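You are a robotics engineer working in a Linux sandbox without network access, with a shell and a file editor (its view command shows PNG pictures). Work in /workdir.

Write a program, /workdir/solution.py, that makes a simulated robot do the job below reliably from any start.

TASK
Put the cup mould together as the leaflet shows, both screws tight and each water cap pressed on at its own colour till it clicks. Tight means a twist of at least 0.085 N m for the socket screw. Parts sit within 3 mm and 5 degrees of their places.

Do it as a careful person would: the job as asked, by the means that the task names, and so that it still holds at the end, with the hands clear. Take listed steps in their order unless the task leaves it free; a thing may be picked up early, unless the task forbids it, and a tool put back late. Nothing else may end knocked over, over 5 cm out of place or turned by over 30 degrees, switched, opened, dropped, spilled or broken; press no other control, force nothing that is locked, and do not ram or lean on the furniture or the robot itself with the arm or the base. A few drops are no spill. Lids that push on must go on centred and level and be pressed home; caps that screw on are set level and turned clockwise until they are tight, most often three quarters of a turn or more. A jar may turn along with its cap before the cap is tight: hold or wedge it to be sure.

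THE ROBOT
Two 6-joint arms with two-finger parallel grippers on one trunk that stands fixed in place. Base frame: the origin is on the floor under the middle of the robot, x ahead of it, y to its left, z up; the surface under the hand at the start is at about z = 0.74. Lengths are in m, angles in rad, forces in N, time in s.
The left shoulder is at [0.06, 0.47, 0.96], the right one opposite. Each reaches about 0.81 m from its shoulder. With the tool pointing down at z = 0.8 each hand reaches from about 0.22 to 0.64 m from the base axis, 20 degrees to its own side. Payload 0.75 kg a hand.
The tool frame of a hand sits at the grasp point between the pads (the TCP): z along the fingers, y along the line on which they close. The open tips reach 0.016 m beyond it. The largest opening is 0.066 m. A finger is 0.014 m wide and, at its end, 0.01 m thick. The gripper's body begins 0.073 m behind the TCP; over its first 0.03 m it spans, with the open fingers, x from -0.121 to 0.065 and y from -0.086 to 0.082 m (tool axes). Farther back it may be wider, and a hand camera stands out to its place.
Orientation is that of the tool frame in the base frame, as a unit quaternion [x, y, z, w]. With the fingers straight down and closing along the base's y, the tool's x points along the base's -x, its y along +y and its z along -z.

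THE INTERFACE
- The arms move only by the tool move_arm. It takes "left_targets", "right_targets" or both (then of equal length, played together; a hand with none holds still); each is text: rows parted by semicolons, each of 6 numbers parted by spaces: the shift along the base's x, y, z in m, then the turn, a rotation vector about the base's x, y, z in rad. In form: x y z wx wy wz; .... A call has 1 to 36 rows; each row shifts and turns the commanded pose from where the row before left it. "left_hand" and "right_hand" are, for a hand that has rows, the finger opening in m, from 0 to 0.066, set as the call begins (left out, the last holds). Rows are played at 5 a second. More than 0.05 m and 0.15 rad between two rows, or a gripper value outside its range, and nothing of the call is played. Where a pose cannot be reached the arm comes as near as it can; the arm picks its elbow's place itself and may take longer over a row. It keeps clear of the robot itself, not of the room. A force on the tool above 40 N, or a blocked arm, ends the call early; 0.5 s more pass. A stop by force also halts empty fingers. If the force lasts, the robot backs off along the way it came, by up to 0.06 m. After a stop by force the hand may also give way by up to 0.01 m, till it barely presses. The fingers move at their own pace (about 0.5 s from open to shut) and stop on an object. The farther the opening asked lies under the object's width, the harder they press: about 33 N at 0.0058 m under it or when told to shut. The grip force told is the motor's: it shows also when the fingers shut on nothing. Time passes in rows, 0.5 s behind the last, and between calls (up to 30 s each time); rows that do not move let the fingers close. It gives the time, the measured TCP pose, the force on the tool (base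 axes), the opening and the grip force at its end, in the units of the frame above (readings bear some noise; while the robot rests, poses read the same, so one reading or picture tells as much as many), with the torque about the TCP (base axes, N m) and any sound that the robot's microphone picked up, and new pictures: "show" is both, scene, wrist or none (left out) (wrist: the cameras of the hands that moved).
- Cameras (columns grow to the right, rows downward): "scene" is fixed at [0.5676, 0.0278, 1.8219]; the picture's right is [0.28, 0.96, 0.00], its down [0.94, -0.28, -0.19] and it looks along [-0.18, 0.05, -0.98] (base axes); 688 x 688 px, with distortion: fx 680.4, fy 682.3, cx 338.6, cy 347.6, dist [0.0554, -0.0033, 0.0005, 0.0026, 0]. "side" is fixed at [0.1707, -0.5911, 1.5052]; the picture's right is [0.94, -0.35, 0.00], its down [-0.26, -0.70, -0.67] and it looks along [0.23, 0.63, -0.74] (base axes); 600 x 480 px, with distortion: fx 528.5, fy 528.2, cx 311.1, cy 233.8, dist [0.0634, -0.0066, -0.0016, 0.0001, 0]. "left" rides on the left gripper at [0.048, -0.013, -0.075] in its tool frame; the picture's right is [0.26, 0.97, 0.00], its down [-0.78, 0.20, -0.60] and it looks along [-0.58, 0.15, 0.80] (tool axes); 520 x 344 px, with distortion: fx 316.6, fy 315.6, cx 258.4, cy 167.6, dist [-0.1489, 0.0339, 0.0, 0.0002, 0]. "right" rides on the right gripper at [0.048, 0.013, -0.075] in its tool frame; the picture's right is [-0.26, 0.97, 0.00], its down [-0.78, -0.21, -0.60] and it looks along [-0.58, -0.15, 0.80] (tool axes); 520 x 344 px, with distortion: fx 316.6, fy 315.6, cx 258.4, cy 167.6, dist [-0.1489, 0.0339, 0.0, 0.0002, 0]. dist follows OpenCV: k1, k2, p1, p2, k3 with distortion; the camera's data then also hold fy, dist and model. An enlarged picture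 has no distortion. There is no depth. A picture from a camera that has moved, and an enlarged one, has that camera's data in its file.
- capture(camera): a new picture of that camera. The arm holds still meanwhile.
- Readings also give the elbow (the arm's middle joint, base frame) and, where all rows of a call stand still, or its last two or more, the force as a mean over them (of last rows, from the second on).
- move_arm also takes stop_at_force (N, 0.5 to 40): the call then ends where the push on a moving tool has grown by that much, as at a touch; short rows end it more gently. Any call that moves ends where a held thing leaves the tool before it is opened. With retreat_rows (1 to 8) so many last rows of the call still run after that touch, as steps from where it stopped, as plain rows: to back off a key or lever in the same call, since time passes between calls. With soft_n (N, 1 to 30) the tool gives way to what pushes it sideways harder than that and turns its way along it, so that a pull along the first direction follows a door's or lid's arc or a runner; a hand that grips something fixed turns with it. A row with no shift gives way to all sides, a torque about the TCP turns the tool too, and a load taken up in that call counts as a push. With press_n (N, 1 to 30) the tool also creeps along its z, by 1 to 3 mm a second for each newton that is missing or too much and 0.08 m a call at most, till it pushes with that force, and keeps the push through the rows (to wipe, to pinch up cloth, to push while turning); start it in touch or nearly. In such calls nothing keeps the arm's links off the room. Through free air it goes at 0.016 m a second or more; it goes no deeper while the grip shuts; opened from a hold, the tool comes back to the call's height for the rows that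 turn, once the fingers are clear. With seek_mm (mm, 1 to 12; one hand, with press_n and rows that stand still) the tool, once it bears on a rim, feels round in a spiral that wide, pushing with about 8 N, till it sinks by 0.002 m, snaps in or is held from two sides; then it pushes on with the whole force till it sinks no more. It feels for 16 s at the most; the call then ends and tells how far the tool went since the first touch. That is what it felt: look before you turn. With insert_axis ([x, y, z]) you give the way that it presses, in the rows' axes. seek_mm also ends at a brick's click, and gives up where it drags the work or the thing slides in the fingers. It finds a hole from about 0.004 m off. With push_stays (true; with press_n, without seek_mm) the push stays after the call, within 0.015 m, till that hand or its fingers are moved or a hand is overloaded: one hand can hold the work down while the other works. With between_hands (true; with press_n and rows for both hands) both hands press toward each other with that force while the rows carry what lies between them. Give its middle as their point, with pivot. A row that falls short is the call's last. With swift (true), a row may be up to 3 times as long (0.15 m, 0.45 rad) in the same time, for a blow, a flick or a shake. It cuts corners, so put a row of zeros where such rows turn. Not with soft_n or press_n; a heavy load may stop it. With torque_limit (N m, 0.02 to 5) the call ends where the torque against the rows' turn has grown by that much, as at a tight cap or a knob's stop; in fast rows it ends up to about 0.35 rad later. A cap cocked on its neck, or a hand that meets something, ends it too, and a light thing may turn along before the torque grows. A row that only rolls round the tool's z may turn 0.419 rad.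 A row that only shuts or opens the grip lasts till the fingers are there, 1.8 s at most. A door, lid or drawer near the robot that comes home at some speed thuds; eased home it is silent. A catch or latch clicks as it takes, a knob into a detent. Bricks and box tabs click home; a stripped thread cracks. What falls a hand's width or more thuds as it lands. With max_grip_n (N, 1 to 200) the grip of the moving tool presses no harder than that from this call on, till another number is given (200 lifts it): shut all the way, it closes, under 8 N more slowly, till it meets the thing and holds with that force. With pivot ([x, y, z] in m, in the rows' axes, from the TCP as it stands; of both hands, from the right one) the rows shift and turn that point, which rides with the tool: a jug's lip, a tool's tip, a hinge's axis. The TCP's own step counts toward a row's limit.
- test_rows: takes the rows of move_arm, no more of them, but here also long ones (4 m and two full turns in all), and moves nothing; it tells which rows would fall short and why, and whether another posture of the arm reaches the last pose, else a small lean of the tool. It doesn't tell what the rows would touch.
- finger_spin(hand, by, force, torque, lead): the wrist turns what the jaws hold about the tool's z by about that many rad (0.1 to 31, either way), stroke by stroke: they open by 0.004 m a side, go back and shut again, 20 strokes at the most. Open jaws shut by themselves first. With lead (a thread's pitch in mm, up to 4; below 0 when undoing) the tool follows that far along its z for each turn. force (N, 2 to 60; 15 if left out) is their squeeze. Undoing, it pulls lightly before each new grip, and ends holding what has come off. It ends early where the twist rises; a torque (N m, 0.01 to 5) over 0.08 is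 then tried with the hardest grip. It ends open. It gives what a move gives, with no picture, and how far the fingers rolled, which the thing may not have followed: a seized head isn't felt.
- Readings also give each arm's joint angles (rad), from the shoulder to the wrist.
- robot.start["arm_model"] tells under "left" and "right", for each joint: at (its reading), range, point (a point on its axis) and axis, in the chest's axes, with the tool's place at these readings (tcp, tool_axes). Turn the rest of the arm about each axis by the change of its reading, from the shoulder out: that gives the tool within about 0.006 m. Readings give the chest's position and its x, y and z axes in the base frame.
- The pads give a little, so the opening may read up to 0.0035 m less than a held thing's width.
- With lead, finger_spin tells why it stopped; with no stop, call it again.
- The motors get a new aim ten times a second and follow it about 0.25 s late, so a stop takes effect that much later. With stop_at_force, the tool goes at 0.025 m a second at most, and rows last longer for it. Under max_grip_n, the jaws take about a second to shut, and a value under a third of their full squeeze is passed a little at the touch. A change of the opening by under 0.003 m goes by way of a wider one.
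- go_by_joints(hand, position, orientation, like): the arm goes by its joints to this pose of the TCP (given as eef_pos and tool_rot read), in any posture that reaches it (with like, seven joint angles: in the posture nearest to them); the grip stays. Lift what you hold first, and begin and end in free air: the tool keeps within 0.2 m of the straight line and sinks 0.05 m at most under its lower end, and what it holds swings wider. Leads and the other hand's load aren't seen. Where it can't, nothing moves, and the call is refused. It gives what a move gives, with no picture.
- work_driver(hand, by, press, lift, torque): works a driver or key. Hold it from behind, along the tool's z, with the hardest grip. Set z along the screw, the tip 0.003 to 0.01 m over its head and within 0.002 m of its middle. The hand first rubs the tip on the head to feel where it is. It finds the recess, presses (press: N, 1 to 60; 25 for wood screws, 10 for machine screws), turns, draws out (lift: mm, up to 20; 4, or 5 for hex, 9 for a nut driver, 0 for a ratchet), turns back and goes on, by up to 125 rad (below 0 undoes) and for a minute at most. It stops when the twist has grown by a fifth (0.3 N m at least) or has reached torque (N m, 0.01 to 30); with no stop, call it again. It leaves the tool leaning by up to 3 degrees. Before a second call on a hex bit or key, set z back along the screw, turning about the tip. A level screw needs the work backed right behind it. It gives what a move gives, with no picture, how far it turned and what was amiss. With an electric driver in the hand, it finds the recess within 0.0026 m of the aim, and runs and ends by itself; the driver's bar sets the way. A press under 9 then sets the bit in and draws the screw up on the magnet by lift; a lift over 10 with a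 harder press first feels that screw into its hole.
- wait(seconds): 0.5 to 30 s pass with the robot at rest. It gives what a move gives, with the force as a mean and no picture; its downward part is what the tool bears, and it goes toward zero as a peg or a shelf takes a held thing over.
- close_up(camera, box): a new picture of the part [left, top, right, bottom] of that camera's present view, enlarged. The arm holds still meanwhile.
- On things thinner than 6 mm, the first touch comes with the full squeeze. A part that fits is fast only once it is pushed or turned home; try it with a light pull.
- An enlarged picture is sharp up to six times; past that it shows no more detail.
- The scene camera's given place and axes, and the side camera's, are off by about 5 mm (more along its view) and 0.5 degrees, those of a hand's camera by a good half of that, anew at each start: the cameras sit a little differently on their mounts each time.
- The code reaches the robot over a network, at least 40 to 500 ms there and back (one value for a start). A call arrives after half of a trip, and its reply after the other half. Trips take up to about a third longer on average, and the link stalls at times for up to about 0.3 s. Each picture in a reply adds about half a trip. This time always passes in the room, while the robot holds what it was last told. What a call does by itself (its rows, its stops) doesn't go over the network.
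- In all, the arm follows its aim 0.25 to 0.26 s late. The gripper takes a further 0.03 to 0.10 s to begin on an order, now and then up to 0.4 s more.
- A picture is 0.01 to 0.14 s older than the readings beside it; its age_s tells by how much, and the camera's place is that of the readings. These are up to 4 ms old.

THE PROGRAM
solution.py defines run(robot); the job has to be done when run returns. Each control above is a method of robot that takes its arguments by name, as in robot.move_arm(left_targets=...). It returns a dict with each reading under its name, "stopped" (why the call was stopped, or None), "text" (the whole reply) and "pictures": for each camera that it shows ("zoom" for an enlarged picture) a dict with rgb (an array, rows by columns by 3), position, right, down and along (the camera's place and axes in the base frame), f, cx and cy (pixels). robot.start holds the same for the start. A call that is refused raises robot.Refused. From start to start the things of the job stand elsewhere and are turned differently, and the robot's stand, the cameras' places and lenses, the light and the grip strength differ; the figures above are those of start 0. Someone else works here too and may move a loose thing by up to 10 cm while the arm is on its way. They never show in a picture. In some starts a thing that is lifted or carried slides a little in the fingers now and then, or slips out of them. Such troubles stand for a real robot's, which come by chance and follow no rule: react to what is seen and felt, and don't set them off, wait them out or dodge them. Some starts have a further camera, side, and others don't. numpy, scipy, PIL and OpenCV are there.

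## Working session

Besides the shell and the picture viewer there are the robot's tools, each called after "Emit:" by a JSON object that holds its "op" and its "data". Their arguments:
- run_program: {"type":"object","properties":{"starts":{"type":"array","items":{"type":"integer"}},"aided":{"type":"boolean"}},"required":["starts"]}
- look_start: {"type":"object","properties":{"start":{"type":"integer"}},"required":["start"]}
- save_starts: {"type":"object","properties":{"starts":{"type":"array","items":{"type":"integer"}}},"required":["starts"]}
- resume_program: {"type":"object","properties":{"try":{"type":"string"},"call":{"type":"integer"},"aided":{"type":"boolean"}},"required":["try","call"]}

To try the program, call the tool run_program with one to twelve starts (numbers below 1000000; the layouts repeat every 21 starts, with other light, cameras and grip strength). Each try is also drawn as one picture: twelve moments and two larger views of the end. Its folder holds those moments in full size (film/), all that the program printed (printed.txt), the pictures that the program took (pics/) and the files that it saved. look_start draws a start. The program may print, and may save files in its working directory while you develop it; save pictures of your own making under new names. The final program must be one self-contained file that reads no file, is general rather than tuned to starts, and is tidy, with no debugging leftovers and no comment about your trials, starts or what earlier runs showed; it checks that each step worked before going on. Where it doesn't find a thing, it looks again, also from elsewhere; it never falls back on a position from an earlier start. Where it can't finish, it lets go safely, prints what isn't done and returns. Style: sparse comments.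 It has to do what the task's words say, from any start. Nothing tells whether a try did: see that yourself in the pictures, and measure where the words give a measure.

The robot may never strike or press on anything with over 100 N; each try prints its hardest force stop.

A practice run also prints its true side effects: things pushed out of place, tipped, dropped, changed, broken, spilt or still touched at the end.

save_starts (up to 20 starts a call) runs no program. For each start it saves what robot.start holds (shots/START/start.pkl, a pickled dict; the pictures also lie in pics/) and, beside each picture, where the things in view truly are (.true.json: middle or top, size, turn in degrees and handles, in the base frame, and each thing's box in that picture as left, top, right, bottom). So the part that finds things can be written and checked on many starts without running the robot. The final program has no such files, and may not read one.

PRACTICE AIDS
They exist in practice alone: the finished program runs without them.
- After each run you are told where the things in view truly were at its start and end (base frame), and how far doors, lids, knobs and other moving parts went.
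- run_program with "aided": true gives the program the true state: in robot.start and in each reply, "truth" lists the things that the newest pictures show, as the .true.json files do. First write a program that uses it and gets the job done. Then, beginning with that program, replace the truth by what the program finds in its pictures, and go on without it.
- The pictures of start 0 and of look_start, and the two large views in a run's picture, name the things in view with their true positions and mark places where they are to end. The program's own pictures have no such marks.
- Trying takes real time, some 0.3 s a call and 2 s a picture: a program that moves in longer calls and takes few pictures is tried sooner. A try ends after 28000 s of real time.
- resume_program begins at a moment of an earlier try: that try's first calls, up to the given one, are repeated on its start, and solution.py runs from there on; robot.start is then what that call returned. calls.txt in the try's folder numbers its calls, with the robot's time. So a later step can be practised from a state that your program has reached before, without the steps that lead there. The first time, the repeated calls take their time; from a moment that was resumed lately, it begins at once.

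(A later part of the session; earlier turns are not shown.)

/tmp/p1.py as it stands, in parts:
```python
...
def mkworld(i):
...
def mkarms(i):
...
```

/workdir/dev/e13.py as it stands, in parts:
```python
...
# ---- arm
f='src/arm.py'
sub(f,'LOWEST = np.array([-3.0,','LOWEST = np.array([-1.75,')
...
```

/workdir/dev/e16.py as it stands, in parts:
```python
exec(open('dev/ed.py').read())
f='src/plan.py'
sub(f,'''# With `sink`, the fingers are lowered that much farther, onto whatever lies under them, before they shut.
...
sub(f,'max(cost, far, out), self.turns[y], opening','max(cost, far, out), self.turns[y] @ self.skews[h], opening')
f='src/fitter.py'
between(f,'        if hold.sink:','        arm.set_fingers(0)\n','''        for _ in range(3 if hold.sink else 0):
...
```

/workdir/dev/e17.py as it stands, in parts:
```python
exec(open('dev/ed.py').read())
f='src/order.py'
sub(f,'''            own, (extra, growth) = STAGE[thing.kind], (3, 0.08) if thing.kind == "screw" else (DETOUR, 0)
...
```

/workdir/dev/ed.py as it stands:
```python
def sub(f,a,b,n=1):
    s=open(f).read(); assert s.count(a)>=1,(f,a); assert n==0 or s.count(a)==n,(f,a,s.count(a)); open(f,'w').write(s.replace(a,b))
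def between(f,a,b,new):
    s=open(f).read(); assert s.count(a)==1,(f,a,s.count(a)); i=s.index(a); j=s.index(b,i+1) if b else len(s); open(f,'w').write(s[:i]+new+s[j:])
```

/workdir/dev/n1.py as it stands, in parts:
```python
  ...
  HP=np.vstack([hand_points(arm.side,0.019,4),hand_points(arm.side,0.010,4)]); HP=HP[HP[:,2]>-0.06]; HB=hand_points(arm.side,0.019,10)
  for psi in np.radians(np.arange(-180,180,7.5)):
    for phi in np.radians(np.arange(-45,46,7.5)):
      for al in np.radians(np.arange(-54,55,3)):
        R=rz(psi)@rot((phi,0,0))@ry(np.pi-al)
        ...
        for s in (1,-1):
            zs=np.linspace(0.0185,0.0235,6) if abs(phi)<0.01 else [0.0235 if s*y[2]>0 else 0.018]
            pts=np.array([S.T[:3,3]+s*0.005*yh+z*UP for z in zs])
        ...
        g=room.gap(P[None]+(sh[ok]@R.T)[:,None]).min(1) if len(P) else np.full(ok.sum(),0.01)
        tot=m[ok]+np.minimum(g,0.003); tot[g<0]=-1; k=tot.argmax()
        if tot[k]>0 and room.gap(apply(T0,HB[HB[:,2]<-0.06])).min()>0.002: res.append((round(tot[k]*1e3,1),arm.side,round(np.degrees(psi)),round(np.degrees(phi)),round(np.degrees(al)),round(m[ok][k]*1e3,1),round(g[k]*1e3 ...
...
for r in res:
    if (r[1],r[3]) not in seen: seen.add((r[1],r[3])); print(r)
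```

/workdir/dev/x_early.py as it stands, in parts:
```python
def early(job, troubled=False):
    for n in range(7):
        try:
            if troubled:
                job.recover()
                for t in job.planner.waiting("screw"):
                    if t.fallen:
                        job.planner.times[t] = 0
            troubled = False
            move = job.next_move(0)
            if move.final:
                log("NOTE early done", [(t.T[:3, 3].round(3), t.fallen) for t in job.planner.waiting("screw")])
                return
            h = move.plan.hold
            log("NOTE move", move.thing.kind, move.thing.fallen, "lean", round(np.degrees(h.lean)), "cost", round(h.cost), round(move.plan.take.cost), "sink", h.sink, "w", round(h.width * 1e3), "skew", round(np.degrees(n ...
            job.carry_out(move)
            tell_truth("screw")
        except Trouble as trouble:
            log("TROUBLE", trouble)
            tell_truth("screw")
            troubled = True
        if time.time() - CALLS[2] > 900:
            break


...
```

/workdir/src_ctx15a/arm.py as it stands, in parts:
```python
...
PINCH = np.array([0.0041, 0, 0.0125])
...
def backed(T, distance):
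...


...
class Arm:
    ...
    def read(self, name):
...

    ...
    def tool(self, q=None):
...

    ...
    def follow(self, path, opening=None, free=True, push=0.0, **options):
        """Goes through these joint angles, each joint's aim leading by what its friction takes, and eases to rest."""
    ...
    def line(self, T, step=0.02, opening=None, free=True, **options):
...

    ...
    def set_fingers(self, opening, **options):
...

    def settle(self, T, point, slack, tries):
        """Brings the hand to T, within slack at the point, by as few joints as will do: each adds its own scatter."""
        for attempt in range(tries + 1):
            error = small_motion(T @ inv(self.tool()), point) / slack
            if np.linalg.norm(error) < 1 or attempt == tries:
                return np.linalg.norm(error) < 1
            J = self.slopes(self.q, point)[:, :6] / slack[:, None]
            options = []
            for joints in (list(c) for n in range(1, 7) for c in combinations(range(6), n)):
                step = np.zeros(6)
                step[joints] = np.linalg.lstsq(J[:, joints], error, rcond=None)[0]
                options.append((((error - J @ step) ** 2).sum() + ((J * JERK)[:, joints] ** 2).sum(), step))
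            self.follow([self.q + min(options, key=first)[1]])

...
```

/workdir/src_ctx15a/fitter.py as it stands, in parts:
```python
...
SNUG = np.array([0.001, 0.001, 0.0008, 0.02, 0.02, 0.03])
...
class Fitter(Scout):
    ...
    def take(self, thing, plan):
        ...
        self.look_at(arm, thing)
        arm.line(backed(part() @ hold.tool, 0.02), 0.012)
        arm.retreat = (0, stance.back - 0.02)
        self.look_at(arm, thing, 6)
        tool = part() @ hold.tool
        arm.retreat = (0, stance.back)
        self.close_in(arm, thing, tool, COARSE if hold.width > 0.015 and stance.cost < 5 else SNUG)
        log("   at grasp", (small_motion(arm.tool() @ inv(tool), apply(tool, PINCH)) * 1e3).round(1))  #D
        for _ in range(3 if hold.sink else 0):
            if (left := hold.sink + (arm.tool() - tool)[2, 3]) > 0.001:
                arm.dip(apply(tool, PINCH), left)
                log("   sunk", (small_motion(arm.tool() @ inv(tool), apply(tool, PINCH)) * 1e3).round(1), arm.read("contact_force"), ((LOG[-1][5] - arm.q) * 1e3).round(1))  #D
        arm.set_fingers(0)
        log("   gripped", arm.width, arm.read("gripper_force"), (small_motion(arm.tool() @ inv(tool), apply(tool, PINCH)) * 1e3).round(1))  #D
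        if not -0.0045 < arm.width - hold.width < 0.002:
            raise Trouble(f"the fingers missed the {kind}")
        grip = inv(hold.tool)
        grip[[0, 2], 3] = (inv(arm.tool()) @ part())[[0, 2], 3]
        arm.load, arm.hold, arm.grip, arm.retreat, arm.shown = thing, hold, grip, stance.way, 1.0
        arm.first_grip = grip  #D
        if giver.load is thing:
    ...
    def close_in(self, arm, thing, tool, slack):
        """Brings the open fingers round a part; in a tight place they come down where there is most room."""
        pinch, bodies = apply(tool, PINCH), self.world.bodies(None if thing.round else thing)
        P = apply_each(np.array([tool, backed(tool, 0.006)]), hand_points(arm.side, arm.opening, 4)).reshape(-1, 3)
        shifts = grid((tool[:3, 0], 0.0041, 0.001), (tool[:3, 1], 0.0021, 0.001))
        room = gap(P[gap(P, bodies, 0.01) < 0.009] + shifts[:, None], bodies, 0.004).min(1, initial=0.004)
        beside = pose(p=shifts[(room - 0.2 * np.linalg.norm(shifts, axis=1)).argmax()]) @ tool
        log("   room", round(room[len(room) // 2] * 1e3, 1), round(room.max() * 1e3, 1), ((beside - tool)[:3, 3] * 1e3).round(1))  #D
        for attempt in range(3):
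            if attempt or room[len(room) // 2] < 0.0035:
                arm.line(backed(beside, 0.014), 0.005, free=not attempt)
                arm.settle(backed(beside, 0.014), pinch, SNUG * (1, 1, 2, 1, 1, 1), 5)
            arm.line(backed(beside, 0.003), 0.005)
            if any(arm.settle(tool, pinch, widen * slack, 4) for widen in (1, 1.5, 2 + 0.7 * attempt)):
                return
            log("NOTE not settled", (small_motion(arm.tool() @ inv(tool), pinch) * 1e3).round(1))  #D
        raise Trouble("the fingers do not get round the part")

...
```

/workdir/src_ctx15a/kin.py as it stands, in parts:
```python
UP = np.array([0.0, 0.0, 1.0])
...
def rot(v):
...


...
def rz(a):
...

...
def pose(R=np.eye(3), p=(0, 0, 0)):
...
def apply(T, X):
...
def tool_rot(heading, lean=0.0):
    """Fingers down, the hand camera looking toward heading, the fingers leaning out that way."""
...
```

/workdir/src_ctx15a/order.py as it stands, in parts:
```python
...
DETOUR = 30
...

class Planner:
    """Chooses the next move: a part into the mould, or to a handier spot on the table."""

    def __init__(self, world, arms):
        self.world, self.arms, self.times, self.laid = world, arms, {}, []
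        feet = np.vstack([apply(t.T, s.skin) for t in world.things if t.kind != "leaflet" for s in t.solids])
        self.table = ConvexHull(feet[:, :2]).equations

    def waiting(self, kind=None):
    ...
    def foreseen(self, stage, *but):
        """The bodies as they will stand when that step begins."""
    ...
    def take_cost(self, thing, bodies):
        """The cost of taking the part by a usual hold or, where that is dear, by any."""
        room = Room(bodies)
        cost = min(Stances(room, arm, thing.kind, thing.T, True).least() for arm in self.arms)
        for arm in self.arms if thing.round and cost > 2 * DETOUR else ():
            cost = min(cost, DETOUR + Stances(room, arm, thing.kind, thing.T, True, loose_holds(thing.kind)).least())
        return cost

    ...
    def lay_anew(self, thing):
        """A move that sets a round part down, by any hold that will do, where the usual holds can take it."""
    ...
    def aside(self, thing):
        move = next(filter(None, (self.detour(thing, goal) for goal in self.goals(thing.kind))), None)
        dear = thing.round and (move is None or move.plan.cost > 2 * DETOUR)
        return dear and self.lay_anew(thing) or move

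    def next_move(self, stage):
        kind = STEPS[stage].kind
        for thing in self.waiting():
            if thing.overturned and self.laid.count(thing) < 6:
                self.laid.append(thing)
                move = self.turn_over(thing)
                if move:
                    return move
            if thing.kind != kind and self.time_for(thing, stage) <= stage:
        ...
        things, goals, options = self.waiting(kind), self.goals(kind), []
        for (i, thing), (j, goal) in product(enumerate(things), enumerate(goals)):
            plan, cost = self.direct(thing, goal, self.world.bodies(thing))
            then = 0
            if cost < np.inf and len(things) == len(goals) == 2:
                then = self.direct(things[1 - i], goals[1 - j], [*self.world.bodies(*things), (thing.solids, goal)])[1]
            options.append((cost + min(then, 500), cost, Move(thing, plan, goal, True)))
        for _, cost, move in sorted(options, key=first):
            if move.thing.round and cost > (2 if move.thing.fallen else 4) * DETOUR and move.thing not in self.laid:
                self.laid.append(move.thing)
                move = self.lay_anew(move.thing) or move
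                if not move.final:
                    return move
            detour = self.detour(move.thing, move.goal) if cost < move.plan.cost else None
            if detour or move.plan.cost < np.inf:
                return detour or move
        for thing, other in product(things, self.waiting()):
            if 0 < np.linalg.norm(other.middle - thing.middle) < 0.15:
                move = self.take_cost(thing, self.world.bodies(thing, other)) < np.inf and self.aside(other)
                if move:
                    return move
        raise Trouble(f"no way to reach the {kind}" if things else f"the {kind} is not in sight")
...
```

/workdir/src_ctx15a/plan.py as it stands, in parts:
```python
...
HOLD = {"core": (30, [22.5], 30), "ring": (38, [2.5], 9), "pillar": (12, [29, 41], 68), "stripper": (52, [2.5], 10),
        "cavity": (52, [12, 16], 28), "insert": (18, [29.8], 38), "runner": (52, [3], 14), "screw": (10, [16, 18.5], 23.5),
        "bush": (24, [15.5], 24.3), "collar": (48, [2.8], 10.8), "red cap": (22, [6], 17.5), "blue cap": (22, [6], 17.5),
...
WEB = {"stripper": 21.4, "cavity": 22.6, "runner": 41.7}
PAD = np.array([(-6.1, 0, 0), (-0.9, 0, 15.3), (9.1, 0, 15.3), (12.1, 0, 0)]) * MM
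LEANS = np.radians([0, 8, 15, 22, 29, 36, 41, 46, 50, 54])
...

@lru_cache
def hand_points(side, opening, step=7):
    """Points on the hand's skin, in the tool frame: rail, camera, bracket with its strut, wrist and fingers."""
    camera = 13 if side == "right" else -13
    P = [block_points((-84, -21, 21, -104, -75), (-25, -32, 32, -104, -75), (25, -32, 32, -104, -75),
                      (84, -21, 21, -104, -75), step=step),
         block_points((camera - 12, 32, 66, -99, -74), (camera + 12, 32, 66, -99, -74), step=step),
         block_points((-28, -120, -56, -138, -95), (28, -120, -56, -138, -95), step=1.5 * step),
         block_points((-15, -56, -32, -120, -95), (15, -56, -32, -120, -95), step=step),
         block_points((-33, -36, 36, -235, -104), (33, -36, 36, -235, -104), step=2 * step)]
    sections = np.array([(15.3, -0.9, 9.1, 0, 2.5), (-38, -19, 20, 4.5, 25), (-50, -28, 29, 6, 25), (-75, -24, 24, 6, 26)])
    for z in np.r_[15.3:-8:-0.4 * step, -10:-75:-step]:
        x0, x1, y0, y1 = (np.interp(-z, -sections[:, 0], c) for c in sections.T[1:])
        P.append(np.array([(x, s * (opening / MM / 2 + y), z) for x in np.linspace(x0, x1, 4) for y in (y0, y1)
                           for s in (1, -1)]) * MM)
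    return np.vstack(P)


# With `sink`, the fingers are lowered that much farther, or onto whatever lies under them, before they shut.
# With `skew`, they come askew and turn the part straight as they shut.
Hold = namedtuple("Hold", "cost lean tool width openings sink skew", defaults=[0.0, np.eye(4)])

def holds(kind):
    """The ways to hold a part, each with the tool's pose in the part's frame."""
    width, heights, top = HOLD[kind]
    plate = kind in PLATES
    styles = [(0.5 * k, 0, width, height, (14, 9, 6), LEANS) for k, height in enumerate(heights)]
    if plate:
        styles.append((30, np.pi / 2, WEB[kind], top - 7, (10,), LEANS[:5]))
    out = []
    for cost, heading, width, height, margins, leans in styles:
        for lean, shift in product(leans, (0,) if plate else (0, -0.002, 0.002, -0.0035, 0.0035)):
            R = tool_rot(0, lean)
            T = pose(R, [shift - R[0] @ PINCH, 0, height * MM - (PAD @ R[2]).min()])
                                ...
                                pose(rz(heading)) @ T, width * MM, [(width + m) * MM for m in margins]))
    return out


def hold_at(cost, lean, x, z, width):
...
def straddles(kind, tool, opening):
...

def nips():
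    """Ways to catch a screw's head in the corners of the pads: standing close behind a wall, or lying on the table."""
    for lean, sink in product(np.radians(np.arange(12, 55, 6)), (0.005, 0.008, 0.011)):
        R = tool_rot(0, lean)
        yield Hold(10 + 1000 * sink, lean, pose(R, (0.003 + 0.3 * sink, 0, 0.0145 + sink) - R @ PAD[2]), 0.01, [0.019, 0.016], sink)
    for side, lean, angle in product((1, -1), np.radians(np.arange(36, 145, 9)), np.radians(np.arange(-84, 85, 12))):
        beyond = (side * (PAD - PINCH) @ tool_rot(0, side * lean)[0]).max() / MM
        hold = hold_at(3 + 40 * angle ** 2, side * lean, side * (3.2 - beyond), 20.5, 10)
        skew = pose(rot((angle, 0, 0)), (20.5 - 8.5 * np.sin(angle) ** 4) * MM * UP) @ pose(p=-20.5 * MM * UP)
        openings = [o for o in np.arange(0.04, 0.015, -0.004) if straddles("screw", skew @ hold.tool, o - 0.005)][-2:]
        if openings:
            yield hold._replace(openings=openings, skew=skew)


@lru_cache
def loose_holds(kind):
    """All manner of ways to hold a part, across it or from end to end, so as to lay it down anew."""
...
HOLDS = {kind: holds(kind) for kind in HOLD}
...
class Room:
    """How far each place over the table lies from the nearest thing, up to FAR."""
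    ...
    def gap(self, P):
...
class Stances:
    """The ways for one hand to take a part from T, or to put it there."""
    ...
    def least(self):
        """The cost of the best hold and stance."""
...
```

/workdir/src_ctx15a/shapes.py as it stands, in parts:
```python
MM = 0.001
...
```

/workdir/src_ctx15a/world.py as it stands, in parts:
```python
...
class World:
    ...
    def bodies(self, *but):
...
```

```bash
cd /workdir; export OMP_NUM_THREADS=1 OPENBLAS_NUM_THREADS=1; python3 - <<'E'
exec(open('dev/ed.py').read())
f='src/plan.py'
sub(f,"PAD = np.array([(-6.1, 0, 0), (-0.9, 0, 15.3), (9.1, 0, 15.3), (12.1, 0, 0)]) * MM","PAD = np.array([(-6.3, 0, 0), (-6.3, 0, 15.3), (7.7, 0, 15.3), (7.7, 0, 0)]) * MM")
between(f,"    sections = np.array([(15.3, -0.9","    return np.vstack(P)",
'''    sections = np.array([(15.3, -6.3, 7.7, 0, 10), (-2, -6.8, 8, 0, 10), (-38, -19, 20, 3, 25), (-50, -28, 29, 6, 25),
                         (-75, -24, 24, 6, 26)])
    for z in np.r_[15.3:-8:-0.4 * step, -10:-75:-step]:
        x0, x1, y0, y1 = (np.interp(-z, -sections[:, 0], c) for c in sections.T[1:])
        rim = [(x, y) for x in np.linspace(x0, x1, 4) for y in (y0, y1)] + [(x, (y0 + y1) / 2) for x in (x0, x1) if z > 0]
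        P.append(np.array([(x, s * (opening / MM / 2 + y), z) for x, y in rim for s in (1, -1)]) * MM)
''')
sub(f,'''# With `sink`, the fingers are lowered that much farther, or onto whatever lies under them, before they shut.
''','')
sub(f,'''Hold = namedtuple("Hold", "cost lean tool width openings sink skew", defaults=[0.0, np.eye(4)])''','''Hold = namedtuple("Hold", "cost lean tool width openings skew", defaults=[np.eye(4)])''')
between(f,"        for lean, shift in product(leans, (0,) if plate","    return out",
'''        for lean, shift in product(leans, (-0.001,) if plate else np.arange(-0.008, 0.0041, 0.002)):
            R = tool_rot(0, lean)
            T = pose(R, [shift - R[0] @ PINCH, 0, height * MM - (PAD @ R[2]).min()])
            x, _, z = apply(T, PAD[::-1]).T
            bearings = top * MM - np.interp(np.linspace(-0.003, 0.003, 5), np.maximum.accumulate(x), z, 1, 1)
            if bearings[2] > 0.0028:
                slight = np.mean((0.004 / np.maximum(bearings, 0.001)) ** 2)
                out.append(Hold(cost + 5 * lean ** 2 + ((shift + 0.001) / 0.005) ** 2 + slight, lean, pose(rz(heading)) @ T,
                                width * MM, [(width + m) * MM for m in margins]))
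''')
between(f,"def nips():","@lru_cache\ndef loose_holds",
'''def nips():
    """Ways to catch a screw's head with the fingers askew: standing close behind a wall, or lying on the table."""
    tries = [(hold, angle) for hold in HOLDS["screw"] if hold.tool[2, 3] < 0.031 for angle in np.radians([-20, -12, 12, 20])]
    for side, lean, angle in product((1, -1), np.radians(np.arange(36, 145, 9)), np.radians(np.arange(-84, 85, 12))):
        beyond = (side * (PAD - PINCH) @ tool_rot(0, side * lean)[0]).max() / MM
        tries.append((hold_at(3, side * lean, side * (3.5 - beyond), 20.5, 10), angle))
    for hold, angle in tries:
        skew = pose(rot((angle, 0, 0)), (20.5 - 8.5 * np.sin(angle) ** 4) * MM * UP) @ pose(p=-20.5 * MM * UP)
        openings = [o for o in np.arange(0.04, 0.015, -0.004) if straddles("screw", skew @ hold.tool, o - 0.005)][-2:]
        if openings:
            yield hold._replace(cost=hold.cost + 40 * angle ** 2, openings=openings, skew=skew)


''')
f='src/fitter.py'
between(f,"        for _ in range(3 if hold.sink else 0):","        arm.set_fingers(0)","")
between(f,"        for attempt in range(3):\n            if attempt or room","                return\n",
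'''        tight = room[len(room) // 2] < 0.0035
        for attempt in range(3):
            if attempt or tight:
                arm.line(backed(beside, 0.014), 0.005, free=not attempt)
                arm.settle(backed(beside, 0.014), pinch, SNUG * (1, 1, 2, 1, 1, 1), 5)
            arm.line(backed(beside, 0.003), 0.005, free=not tight)
            if any(arm.settle(tool, pinch, widen * slack, 4, not tight and widen == 1) for widen in (1, 1.5, 2 + 0.7 * attempt)):
''')
f='src/arm.py'
sub(f,"def settle(self, T, point, slack, tries):","def settle(self, T, point, slack, tries, free=True):")
sub(f,"self.follow([self.q + min(options, key=first)[1]])","self.follow([self.q + min(options, key=first)[1]], free=free)")
sub('dev/x_early.py','"sink", h.sink, ','')
E
cat > dev/n2.py <<'E'
exec(open('dev/p1.py').read().split("if __name__")[0])
print({k:len(v) for k,v in HOLDS.items()}, len(loose_holds('screw')))
for k in ('screw','ring','insert','head'):
    H=HOLDS[k]
    for lean in (0,15,29,46):
        print(k,lean,[(round((apply(h.tool,PINCH)[0])*1e3),round(h.tool[2,3]*1e3),round(h.cost,1)) for h in H if round(np.degrees(h.lean))==lean])
for i in (16,0):
  w=mkworld(i); arms=mkarms(i)
  for S in [t for t in w.things if t.kind=='screw']:
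    room=Room(w.bodies(S))
    for H in (HOLDS['screw'],loose_holds('screw')):
      for a in arms:
        st=Stances(room,a,'screw',S.T,True,H); c=st.least()
        if c<np.inf:
            h=min(st.known,key=lambda h:H[h].cost+st.known[h].cost); s=st.known[h]; T=S.T@s.turn@H[h].tool
            print(i,S.T[:2,3],a.side,round(c,1),'hold',round(H[h].cost,1),round(np.degrees(H[h].lean)),(apply(H[h].tool,PINCH)*1e3).round(1),'skew',round(np.degrees(np.arctan2(H[h].skew[2,1],H[h].skew[1,1]))),'x',T[:3,0].round(2),'y',T[:3,1].round(2),s.opening,'gap',round(room.gap(apply(T,hand_points(a.side,s.opening,3))).min()*1e3,1))
E
timeout 200 python3 dev/n2.py
```

```text
{'core': 55, 'ring': 46, 'pillar': 138, 'stripper': 15, 'cavity': 25, 'insert': 58, 'runner': 15, 'screw': 87, 'bush': 61, 'collar': 56, 'red cap': 66, 'blue cap': 66, 'head': 31, 'key': 12} 532
screw 0 [(-8, 31, np.float64(5.4)), (-6, 31, np.float64(1.3)), (-4, 31, np.float64(0.6)), (-2, 31, np.float64(0.3)), (0, 31, np.float64(0.3)), (2, 31, np.float64(3.8)), (-8, 34, np.float64(6.2)), (-6, 34, np.float64(2.1)), (-4, 34, np.float64(1.5)), (-2, 34, np.float64(1.2)), (0, 34, np.float64(1.2)), (2, 34, np.float64(4.6))]
screw 15 [(-8, 33, np.float64(6.1)), (-6, 33, np.float64(2.0)), (-4, 33, np.float64(1.2)), (-2, 33, np.float64(0.8)), (0, 33, np.float64(0.8)), (2, 33, np.float64(4.3)), (4, 33, np.float64(8.3)), (-4, 35, np.float64(2.9)), (-2, 35, np.float64(2.1)), (0, 35, np.float64(1.9)), (2, 35, np.float64(5.6))]
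screw 29 [(-6, 33, np.float64(4.9)), (-4, 33, np.float64(2.8)), (-2, 33, np.float64(2.0)), (0, 33, np.float64(1.8)), (2, 33, np.float64(3.1)), (4, 33, np.float64(9.1)), (-2, 36, np.float64(5.4)), (0, 36, np.float64(3.5)), (2, 36, np.float64(6.8))]
screw 46 [(-4, 32, np.float64(9.3)), (-2, 32, np.float64(4.8)), (0, 32, np.float64(3.8)), (2, 32, np.float64(4.3)), (4, 32, np.float64(7.2)), (0, 35, np.float64(6.6)), (2, 35, np.float64(8.7))]
ring 0 [(-8, 18, np.float64(5.5)), (-6, 18, np.float64(1.4)), (-4, 18, np.float64(0.7)), (-2, 18, np.float64(0.4)), (0, 18, np.float64(0.4)), (2, 18, np.float64(3.9))]
ring 15 [(-8, 19, np.float64(6.4)), (-6, 19, np.float64(2.3)), (-4, 19, np.float64(1.5)), (-2, 19, np.float64(1.0)), (0, 19, np.float64(0.9)), (2, 19, np.float64(4.4))]
ring 29 [(-4, 20, np.float64(4.0)), (-2, 20, np.float64(2.4)), (0, 20, np.float64(2.0)), (2, 20, np.float64(5.4))]
ring 46 [(-2, 19, np.float64(7.4)), (0, 19, np.float64(4.2)), (2, 19, np.float64(4.9)), (4, 19, np.float64(9.2))]
insert 0 [(-8, 45, np.float64(5.4)), (-6, 45, np.float64(1.2)), (-4, 45, np.float64(0.6)), (-2, 45, np.float64(0.3)), (0, 45, np.float64(0.3)), (2, 45, np.float64(3.8))]
insert 15 [(-8, 47, np.float64(5.9)), (-6, 47, np.float64(1.8)), (-4, 47, np.float64(1.1)), (-2, 47, np.float64(0.7)), (0, 47, np.float64(0.7)), (2, 47, np.float64(4.2)), (4, 47, np.float64(8.1))]
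insert 29 [(-6, 47, np.float64(3.7)), (-4, 47, np.float64(2.4)), (-2, 47, np.float64(1.8)), (0, 47, np.float64(1.7)), (2, 47, np.float64(2.5)), (4, 47, np.float64(7.2))]
insert 46 [(-4, 46, np.float64(8.0)), (-2, 46, np.float64(4.2)), (0, 46, np.float64(3.7)), (2, 46, np.float64(4.1)), (4, 46, np.float64(5.7))]
head 0 [(-8, 34, np.float64(5.7)), (-6, 34, np.float64(1.7)), (-4, 34, np.float64(1.1)), (-2, 34, np.float64(0.7)), (0, 34, np.float64(0.7)), (2, 34, np.float64(4.1))]
head 15 [(-4, 35, np.float64(2.7)), (-2, 35, np.float64(1.8)), (0, 35, np.float64(1.5)), (2, 35, np.float64(5.2))]
head 29 [(0, 36, np.float64(3.2)), (2, 36, np.float64(6.6))]
head 46 [(0, 35, np.float64(6.9)), (2, 35, np.float64(8.4))]
16 [0.553 0.037] left 1.7 hold 1.3 22 [-2.   0.  19.9] skew 0 x [-0.74  0.56 -0.37] y [0.61 0.79 0.  ] 0.024 gap 9.7
16 [0.553 0.037] right 3.6 hold 2.5 36 [ 0.   0.  20.4] skew 0 x [-0.57 -0.57 -0.59] y [-0.71  0.71  0.  ] 0.024 gap 7.3
16 [0.553 0.037] left 2.0 hold 1.6 24 [ 0.6  0.  20.8] skew 0 x [-0.72  0.56 -0.41] y [0.61 0.79 0.  ] 0.024 gap 7.7
16 [0.553 0.037] right 2.8 hold 1.6 36 [ 0.9  0.  20.8] skew 0 x [-0.57 -0.57 -0.59] y [-0.71  0.71  0.  ] 0.024 gap 6.7
0 [0.578 0.049] left 38.9 hold 9.3 46 [-4.   0.  20.5] skew 0 x [-0.69  0.   -0.72] y [-0.  1.  0.] 0.024 gap 0.7
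0 [0.578 0.049] left 12.4 hold 3.0 45 [-5.8  0.  20.5] skew 0 x [-0.71  0.   -0.71] y [-0.  1.  0.] 0.020000000000000018 gap 1.8
0 [0.55  0.013] left 2.0 hold 1.8 29 [ 0.   0.  20.2] skew 0 x [-0.62  0.62 -0.48] y [0.71 0.71 0.  ] 0.024 gap 10.1
0 [0.55  0.013] right 2.7 hold 2.5 36 [ 0.   0.  20.4] skew 0 x [-0.64 -0.49 -0.59] y [-0.61  0.79  0.  ] 0.024 gap 11.6
0 [0.55  0.013] left 1.8 hold 1.6 36 [ 0.9  0.  20.8] skew 0 x [-0.7   0.4  -0.59] y [0.5  0.87 0.  ] 0.024 gap 12.5
0 [0.55  0.013] right 1.7 hold 1.6 36 [ 0.9  0.  20.8] skew 0 x [-0.64 -0.49 -0.59] y [-0.61  0.79  0.  ] 0.024 gap 10.9
```

```bash
cd /workdir; export OMP_NUM_THREADS=1 OPENBLAS_NUM_THREADS=1; python3 - <<'E'
exec(open('dev/ed.py').read())
sub('src/plan.py','''    tries = [(hold, angle) for hold in HOLDS["screw"] if hold.tool[2, 3] < 0.031 for angle in np.radians([-20, -12, 12, 20])]
''','''    deep = [hold for hold in HOLDS["screw"] if apply(hold.tool, PAD)[:, 2].min() < 0.017]
    tries = list(product(deep, np.radians([-24, -16, -8, 8, 16, 24])))
''')
sub('dev/n1.py',"if abs(phi)<0.01 else [0.0235 if s*y[2]>0 else 0.018]","")
sub('dev/n1.py',"np.arange(-180,180,7.5)","np.arange(-60,61,7.5)")
sub('dev/n1.py',"np.arange(-45,46,7.5)","np.arange(-32,33,8)")
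sub('dev/n1.py',"np.arange(-54,55,3)","np.arange(0,58,3)")
sub('dev/n1.py',"tot=m[ok]+np.minimum(g,0.003)","tot=np.minimum(m[ok],g)")
sub('dev/n1.py',"print(r)","print(*r)")
E
(timeout 200 python3 dev/n1.py 16 0; timeout 200 python3 dev/n1.py 0 0) > my/a.txt & timeout 200 python3 dev/n2.py | tail -12; wait; cat my/a.txt
```

```text
head 29 [(0, 36, np.float64(3.2)), (2, 36, np.float64(6.6))]
head 46 [(0, 35, np.float64(6.9)), (2, 35, np.float64(8.4))]
16 [0.553 0.037] left 1.7 hold 1.3 22 [-2.   0.  19.9] skew 0 x [-0.74  0.56 -0.37] y [0.61 0.79 0.  ] 0.024 gap 9.7
16 [0.553 0.037] right 3.6 hold 2.5 36 [ 0.   0.  20.4] skew 0 x [-0.57 -0.57 -0.59] y [-0.71  0.71  0.  ] 0.024 gap 7.3
16 [0.553 0.037] left 2.0 hold 1.6 24 [ 0.6  0.  20.8] skew 0 x [-0.72  0.56 -0.41] y [0.61 0.79 0.  ] 0.024 gap 7.7
16 [0.553 0.037] right 2.8 hold 1.6 36 [ 0.9  0.  20.8] skew 0 x [-0.57 -0.57 -0.59] y [-0.71  0.71  0.  ] 0.024 gap 6.7
0 [0.578 0.049] left 38.9 hold 9.3 46 [-4.   0.  20.5] skew 0 x [-0.69  0.   -0.72] y [-0.  1.  0.] 0.024 gap 0.7
0 [0.578 0.049] left 12.4 hold 3.0 45 [-5.8  0.  20.5] skew 0 x [-0.71  0.   -0.71] y [-0.  1.  0.] 0.020000000000000018 gap 1.8
0 [0.55  0.013] left 2.0 hold 1.8 29 [ 0.   0.  20.2] skew 0 x [-0.62  0.62 -0.48] y [0.71 0.71 0.  ] 0.024 gap 10.1
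0 [0.55  0.013] right 2.7 hold 2.5 36 [ 0.   0.  20.4] skew 0 x [-0.64 -0.49 -0.59] y [-0.61  0.79  0.  ] 0.024 gap 11.6
0 [0.55  0.013] left 1.8 hold 1.6 36 [ 0.9  0.  20.8] skew 0 x [-0.7   0.4  -0.59] y [0.5  0.87 0.  ] 0.024 gap 12.5
0 [0.55  0.013] right 1.7 hold 1.6 36 [ 0.9  0.  20.8] skew 0 x [-0.64 -0.49 -0.59] y [-0.61  0.79  0.  ] 0.024 gap 10.9
screw [0.618 0.022 0.74 ] in rack [ 8. 21.  0.] rack [0.597 0.03  0.74 ] -90.0
1.6 left -7 -8 42 1.6 1.6 1.2
0.9 left -7 -16 39 1.1 0.9 0.7
screw [0.578 0.049 0.74 ] in rack [-19. -19.   0.] rack [0.597 0.03  0.74 ] -90.0
2.2 left 0 -24 12 2.3 2.2 0.6
2.1 left 0 0 42 2.1 2.1 0.6
2.1 left 0 -16 18 2.1 2.2 0.7
2.0 left 0 -8 21 2.0 2.1 1.7
2.0 left 0 -32 12 2.3 2.0 0.1
1.9 left 0 8 45 1.9 1.9 0.8
1.2 right 0 32 36 1.3 1.2 1.4
1.2 left -7 16 42 1.7 1.2 0.9
0.5 right 7 24 45 0.9 0.5 1.5
0.5 left -22 24 39 1.2 0.5 0.3
0.4 left -38 32 27 0.5 0.4 0.9
```

```bash
cd /workdir; export OMP_NUM_THREADS=1 OPENBLAS_NUM_THREADS=1; python3 - <<'E'
exec(open('dev/ed.py').read())
sub('dev/n1.py',"room=Room(w.bodies(S))","w.red_side=1; room=Room(Planner(w,arms).foreseen(int(sys.argv[3]),S))")
E
cat > dev/n3.py <<'E'
exec(open('dev/p1.py').read().split("if __name__")[0])
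for i in map(int,sys.argv[1:]):
  w=mkworld(i); arms=mkarms(i); w.red_side=1; P=Planner(w,arms)
  S=[t for t in w.things if t.kind=='screw'][0]
  for stage in (0,2,3,5,7):
    room=Room(P.foreseen(stage,S))
    for H in (loose_holds('screw'),):
      for a in arms:
        st=Stances(room,a,'screw',S.T,True,H); c=st.least()
        if c<np.inf:
            h=min(st.known,key=lambda h:H[h].cost+st.known[h].cost); s=st.known[h]; T=S.T@s.turn@H[h].tool
            print(i,stage,S.T[:2,3],a.side,round(c,1),'hold',round(H[h].cost,1),round(np.degrees(H[h].lean)),(apply(H[h].tool,PINCH)*1e3).round(1),'skew',round(np.degrees(np.arctan2(H[h].skew[2,1],H[h].skew[1,1]))),'x',T[:3,0].round(2),'y',T[:3,1].round(2),round(s.opening,3),'gap',round(room.gap(apply(T,hand_points(a.side,s.opening,3))).min()*1e3,1))
E
(timeout 200 python3 dev/n1.py 16 0 3) > my/a.txt & timeout 200 python3 dev/n3.py 16 0; wait; cat my/a.txt
```

```text
16 3 [0.618 0.022] left 25.2 hold 10.8 36 [ 4.   0.  20.4] skew -16 x [-0.82  0.05 -0.57] y [ 0.25  0.93 -0.28] 0.02 gap 1.6
16 5 [0.618 0.022] left 25.2 hold 10.8 36 [ 4.   0.  20.4] skew -16 x [-0.82  0.05 -0.57] y [ 0.25  0.93 -0.28] 0.02 gap 1.6
16 7 [0.618 0.022] left 25.2 hold 10.8 36 [ 4.   0.  20.4] skew -16 x [-0.82  0.05 -0.57] y [ 0.25  0.93 -0.28] 0.02 gap 1.6
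0 0 [0.578 0.049] left 12.4 hold 3.0 45 [-5.8  0.  20.5] skew 0 x [-0.71  0.   -0.71] y [-0.  1.  0.] 0.02 gap 1.8
0 2 [0.578 0.049] left 14.5 hold 3.0 36 [-6.6  0.  20.5] skew 0 x [-0.81  0.   -0.59] y [-0.  1.  0.] 0.02 gap 1.6
0 3 [0.578 0.049] left 14.5 hold 3.0 36 [-6.6  0.  20.5] skew 0 x [-0.81  0.   -0.59] y [-0.  1.  0.] 0.02 gap 1.6
0 5 [0.578 0.049] left 15.3 hold 7.7 22 [-8.   0.  19.9] skew -8 x [-0.93 -0.05 -0.37] y [-0.    0.99 -0.14] 0.02 gap 2.3
0 7 [0.578 0.049] left 19.3 hold 9.2 15 [-8.   0.  19.6] skew -16 x [-0.97 -0.07 -0.25] y [ 0.    0.96 -0.28] 0.02 gap 2.2
screw [0.618 0.022 0.74 ] in rack [ 8. 21.  0.] rack [0.597 0.03  0.74 ] -90.0
1.6 left -7 -8 42 1.6 1.6 1.2
1.3 left -15 -16 42 1.3 1.6 0.8
1.2 left -22 -24 36 1.2 1.2 0.4
0.6 left -22 -32 33 0.6 0.8 0.7
```

```bash
cd /workdir; export OMP_NUM_THREADS=1 OPENBLAS_NUM_THREADS=1; python3 - <<'E'
exec(open('dev/ed.py').read())
sub('src/plan.py','"screw": (10, [16, 18.5], 23.5)','"screw": (10, [16, 18.5, 13], 23.5)')
sub('src/plan.py','''    deep = [hold for hold in HOLDS["screw"] if apply(hold.tool, PAD)[:, 2].min() < 0.017]
    tries = list(product(deep, np.radians([-24, -16, -8, 8, 16, 24])))
''','''    deep = [hold for hold in HOLDS["screw"] if 0.015 < apply(hold.tool, PAD)[:, 2].min() < 0.017]
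    tries = list(product(deep, np.radians([-24, -16, -8, 8, 16, 24])))
''')
f='src/order.py'
sub(f,'''        for arm in self.arms if thing.round and cost > 2 * DETOUR else ():
            cost = min(cost, DETOUR + Stances(room, arm, thing.kind, thing.T, True, loose_holds(thing.kind)).least())
''','''        for arm in self.arms if thing.round and cost > 20 + makeshift(thing) else ():
            cost = min(cost, makeshift(thing) + Stances(room, arm, thing.kind, thing.T, True, loose_holds(thing.kind)).least())
''')
sub(f,'''class Planner:''','''def makeshift(thing):
    """The cost of taking a part by another than its usual holds."""
    return 5 if thing.kind == "screw" or thing.fallen else 2 * DETOUR


class Planner:''')
between(f,"        dear = thing.round and","    def next_move",'''        cost = move.plan.cost - makeshift(thing) if move else np.inf
        anew = thing.round and cost > 15 and self.lay_anew(thing)
        return anew if anew and anew.plan.cost < cost else move

''')
between(f,"            if move.thing.round and cost > (2 if","            detour = self.detour",'''            dear = cost - DETOUR - makeshift(move.thing)
            if move.thing.round and dear > 15 and move.thing not in self.laid:
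                self.laid.append(move.thing)
                anew = self.lay_anew(move.thing)
                if anew and anew.plan.cost < dear:
                    return anew
''')
E
(timeout 400 python3 dev/p1.py 0 1 2 3 4 5 6 7 8 9 > my/p1_a.txt 2>&1 &  timeout 400 python3 dev/p1.py 16 18 10 11 12 13 14 15 17 19 > my/p1_b.txt 2>&1; wait) & sleep 100; cat my/p1_a.txt my/p1_b.txt | cut -c1-520
```

```text
[0 p0 0s 18r 16c]    time for screw {7: 92, 6: 72, 5: 64, 4: 39, 3: 34, 2: 28, 1: 23, 0: 16}
[0 p0 0s 24r 21c]    time for screw {7: 25, 6: 16, 5: 12, 4: 9, 3: 8, 2: 7, 1: 6, 0: 5}
0 [0.46 0.03] screw:l36/4/1@0[-19. 118.]->[-210.   60.] screw:l29/0/1@0[17. 90.]->[-390.  140.] core:r46/2/6 insert:r15/0/9 insert:l8/0/9 66
[0 p0 0s 72r 62c]    time for screw {7: 6, 6: 8, 5: 8, 4: 8, 3: 8, 2: 7, 1: 7, 0: 7}
[0 p0 0s 21r 19c]    time for screw {7: 47, 6: 48, 5: 45, 4: 43, 3: 40, 2: inf, 1: inf, 0: inf}
[0 p0 0s 24r 21c]    time for screw {7: 11, 6: 10, 5: 10, 4: 8, 3: 7, 2: 6, 1: 6, 0: 5}
16 [0.46 0.03] screw:l22/0/0@0[-7. 93.]->[-270.   80.] screw:l36/14/1@3[  8. 158.]->[-350.   60.] insert:l8/0/9 insert:r15/1/9 75
[0 p0 0s 81r 68c]    time for screw {7: 89, 6: 43, 5: 38, 4: 19, 3: 17, 2: 14, 1: 11, 0: 7}
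```

```bash
cd /workdir; ps aux | grep -E "p1.py|mock" | grep -v grep; wc -l my/p1_*.txt; cat my/p1_a.txt | head -80; ls src; wc -l src/*
```

```text
agent    27657  0.0  0.0   7696  3216 ?        S    03:52   0:00 timeout 400 python3 dev/p1.py 0 1 2 3 4 5 6 7 8 9
agent    27658  0.0  0.0   7696  3240 ?        S    03:52   0:00 timeout 400 python3 dev/p1.py 16 18 10 11 12 13 14 15 17 19
   5 my/p1_a.txt
   6 my/p1_b.txt
  18 my/p1_old_a.txt
  17 my/p1_old_b.txt
  46 total
[0 p0 0s 18r 16c]    time for screw {7: 92, 6: 72, 5: 64, 4: 39, 3: 34, 2: 28, 1: 23, 0: 16}
[0 p0 0s 24r 21c]    time for screw {7: 25, 6: 16, 5: 12, 4: 9, 3: 8, 2: 7, 1: 6, 0: 5}
0 [0.46 0.03] screw:l36/4/1@0[-19. 118.]->[-210.   60.] screw:l29/0/1@0[17. 90.]->[-390.  140.] core:r46/2/6 insert:r15/0/9 insert:l8/0/9 66
[0 p0 0s 72r 62c]    time for screw {7: 6, 6: 8, 5: 8, 4: 8, 3: 8, 2: 7, 1: 7, 0: 7}
1 [ 0.46 -0.02] insert:l22/0/9 insert:l29/1/9 45
arm.py
exp_common.py
exp_common2.py
find.py
fitter.py
job.py
kin.py
order.py
parts.py
plan.py
scout.py
shapes.py
vision.py
world.py
   381 src/arm.py
    31 src/exp_common.py
    33 src/exp_common2.py
   213 src/find.py
   250 src/fitter.py
   297 src/job.py
    98 src/kin.py
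   259 src/order.py
    52 src/parts.py
   331 src/plan.py
   251 src/scout.py
   178 src/shapes.py
   200 src/vision.py
   404 src/world.py
  2978 total
```

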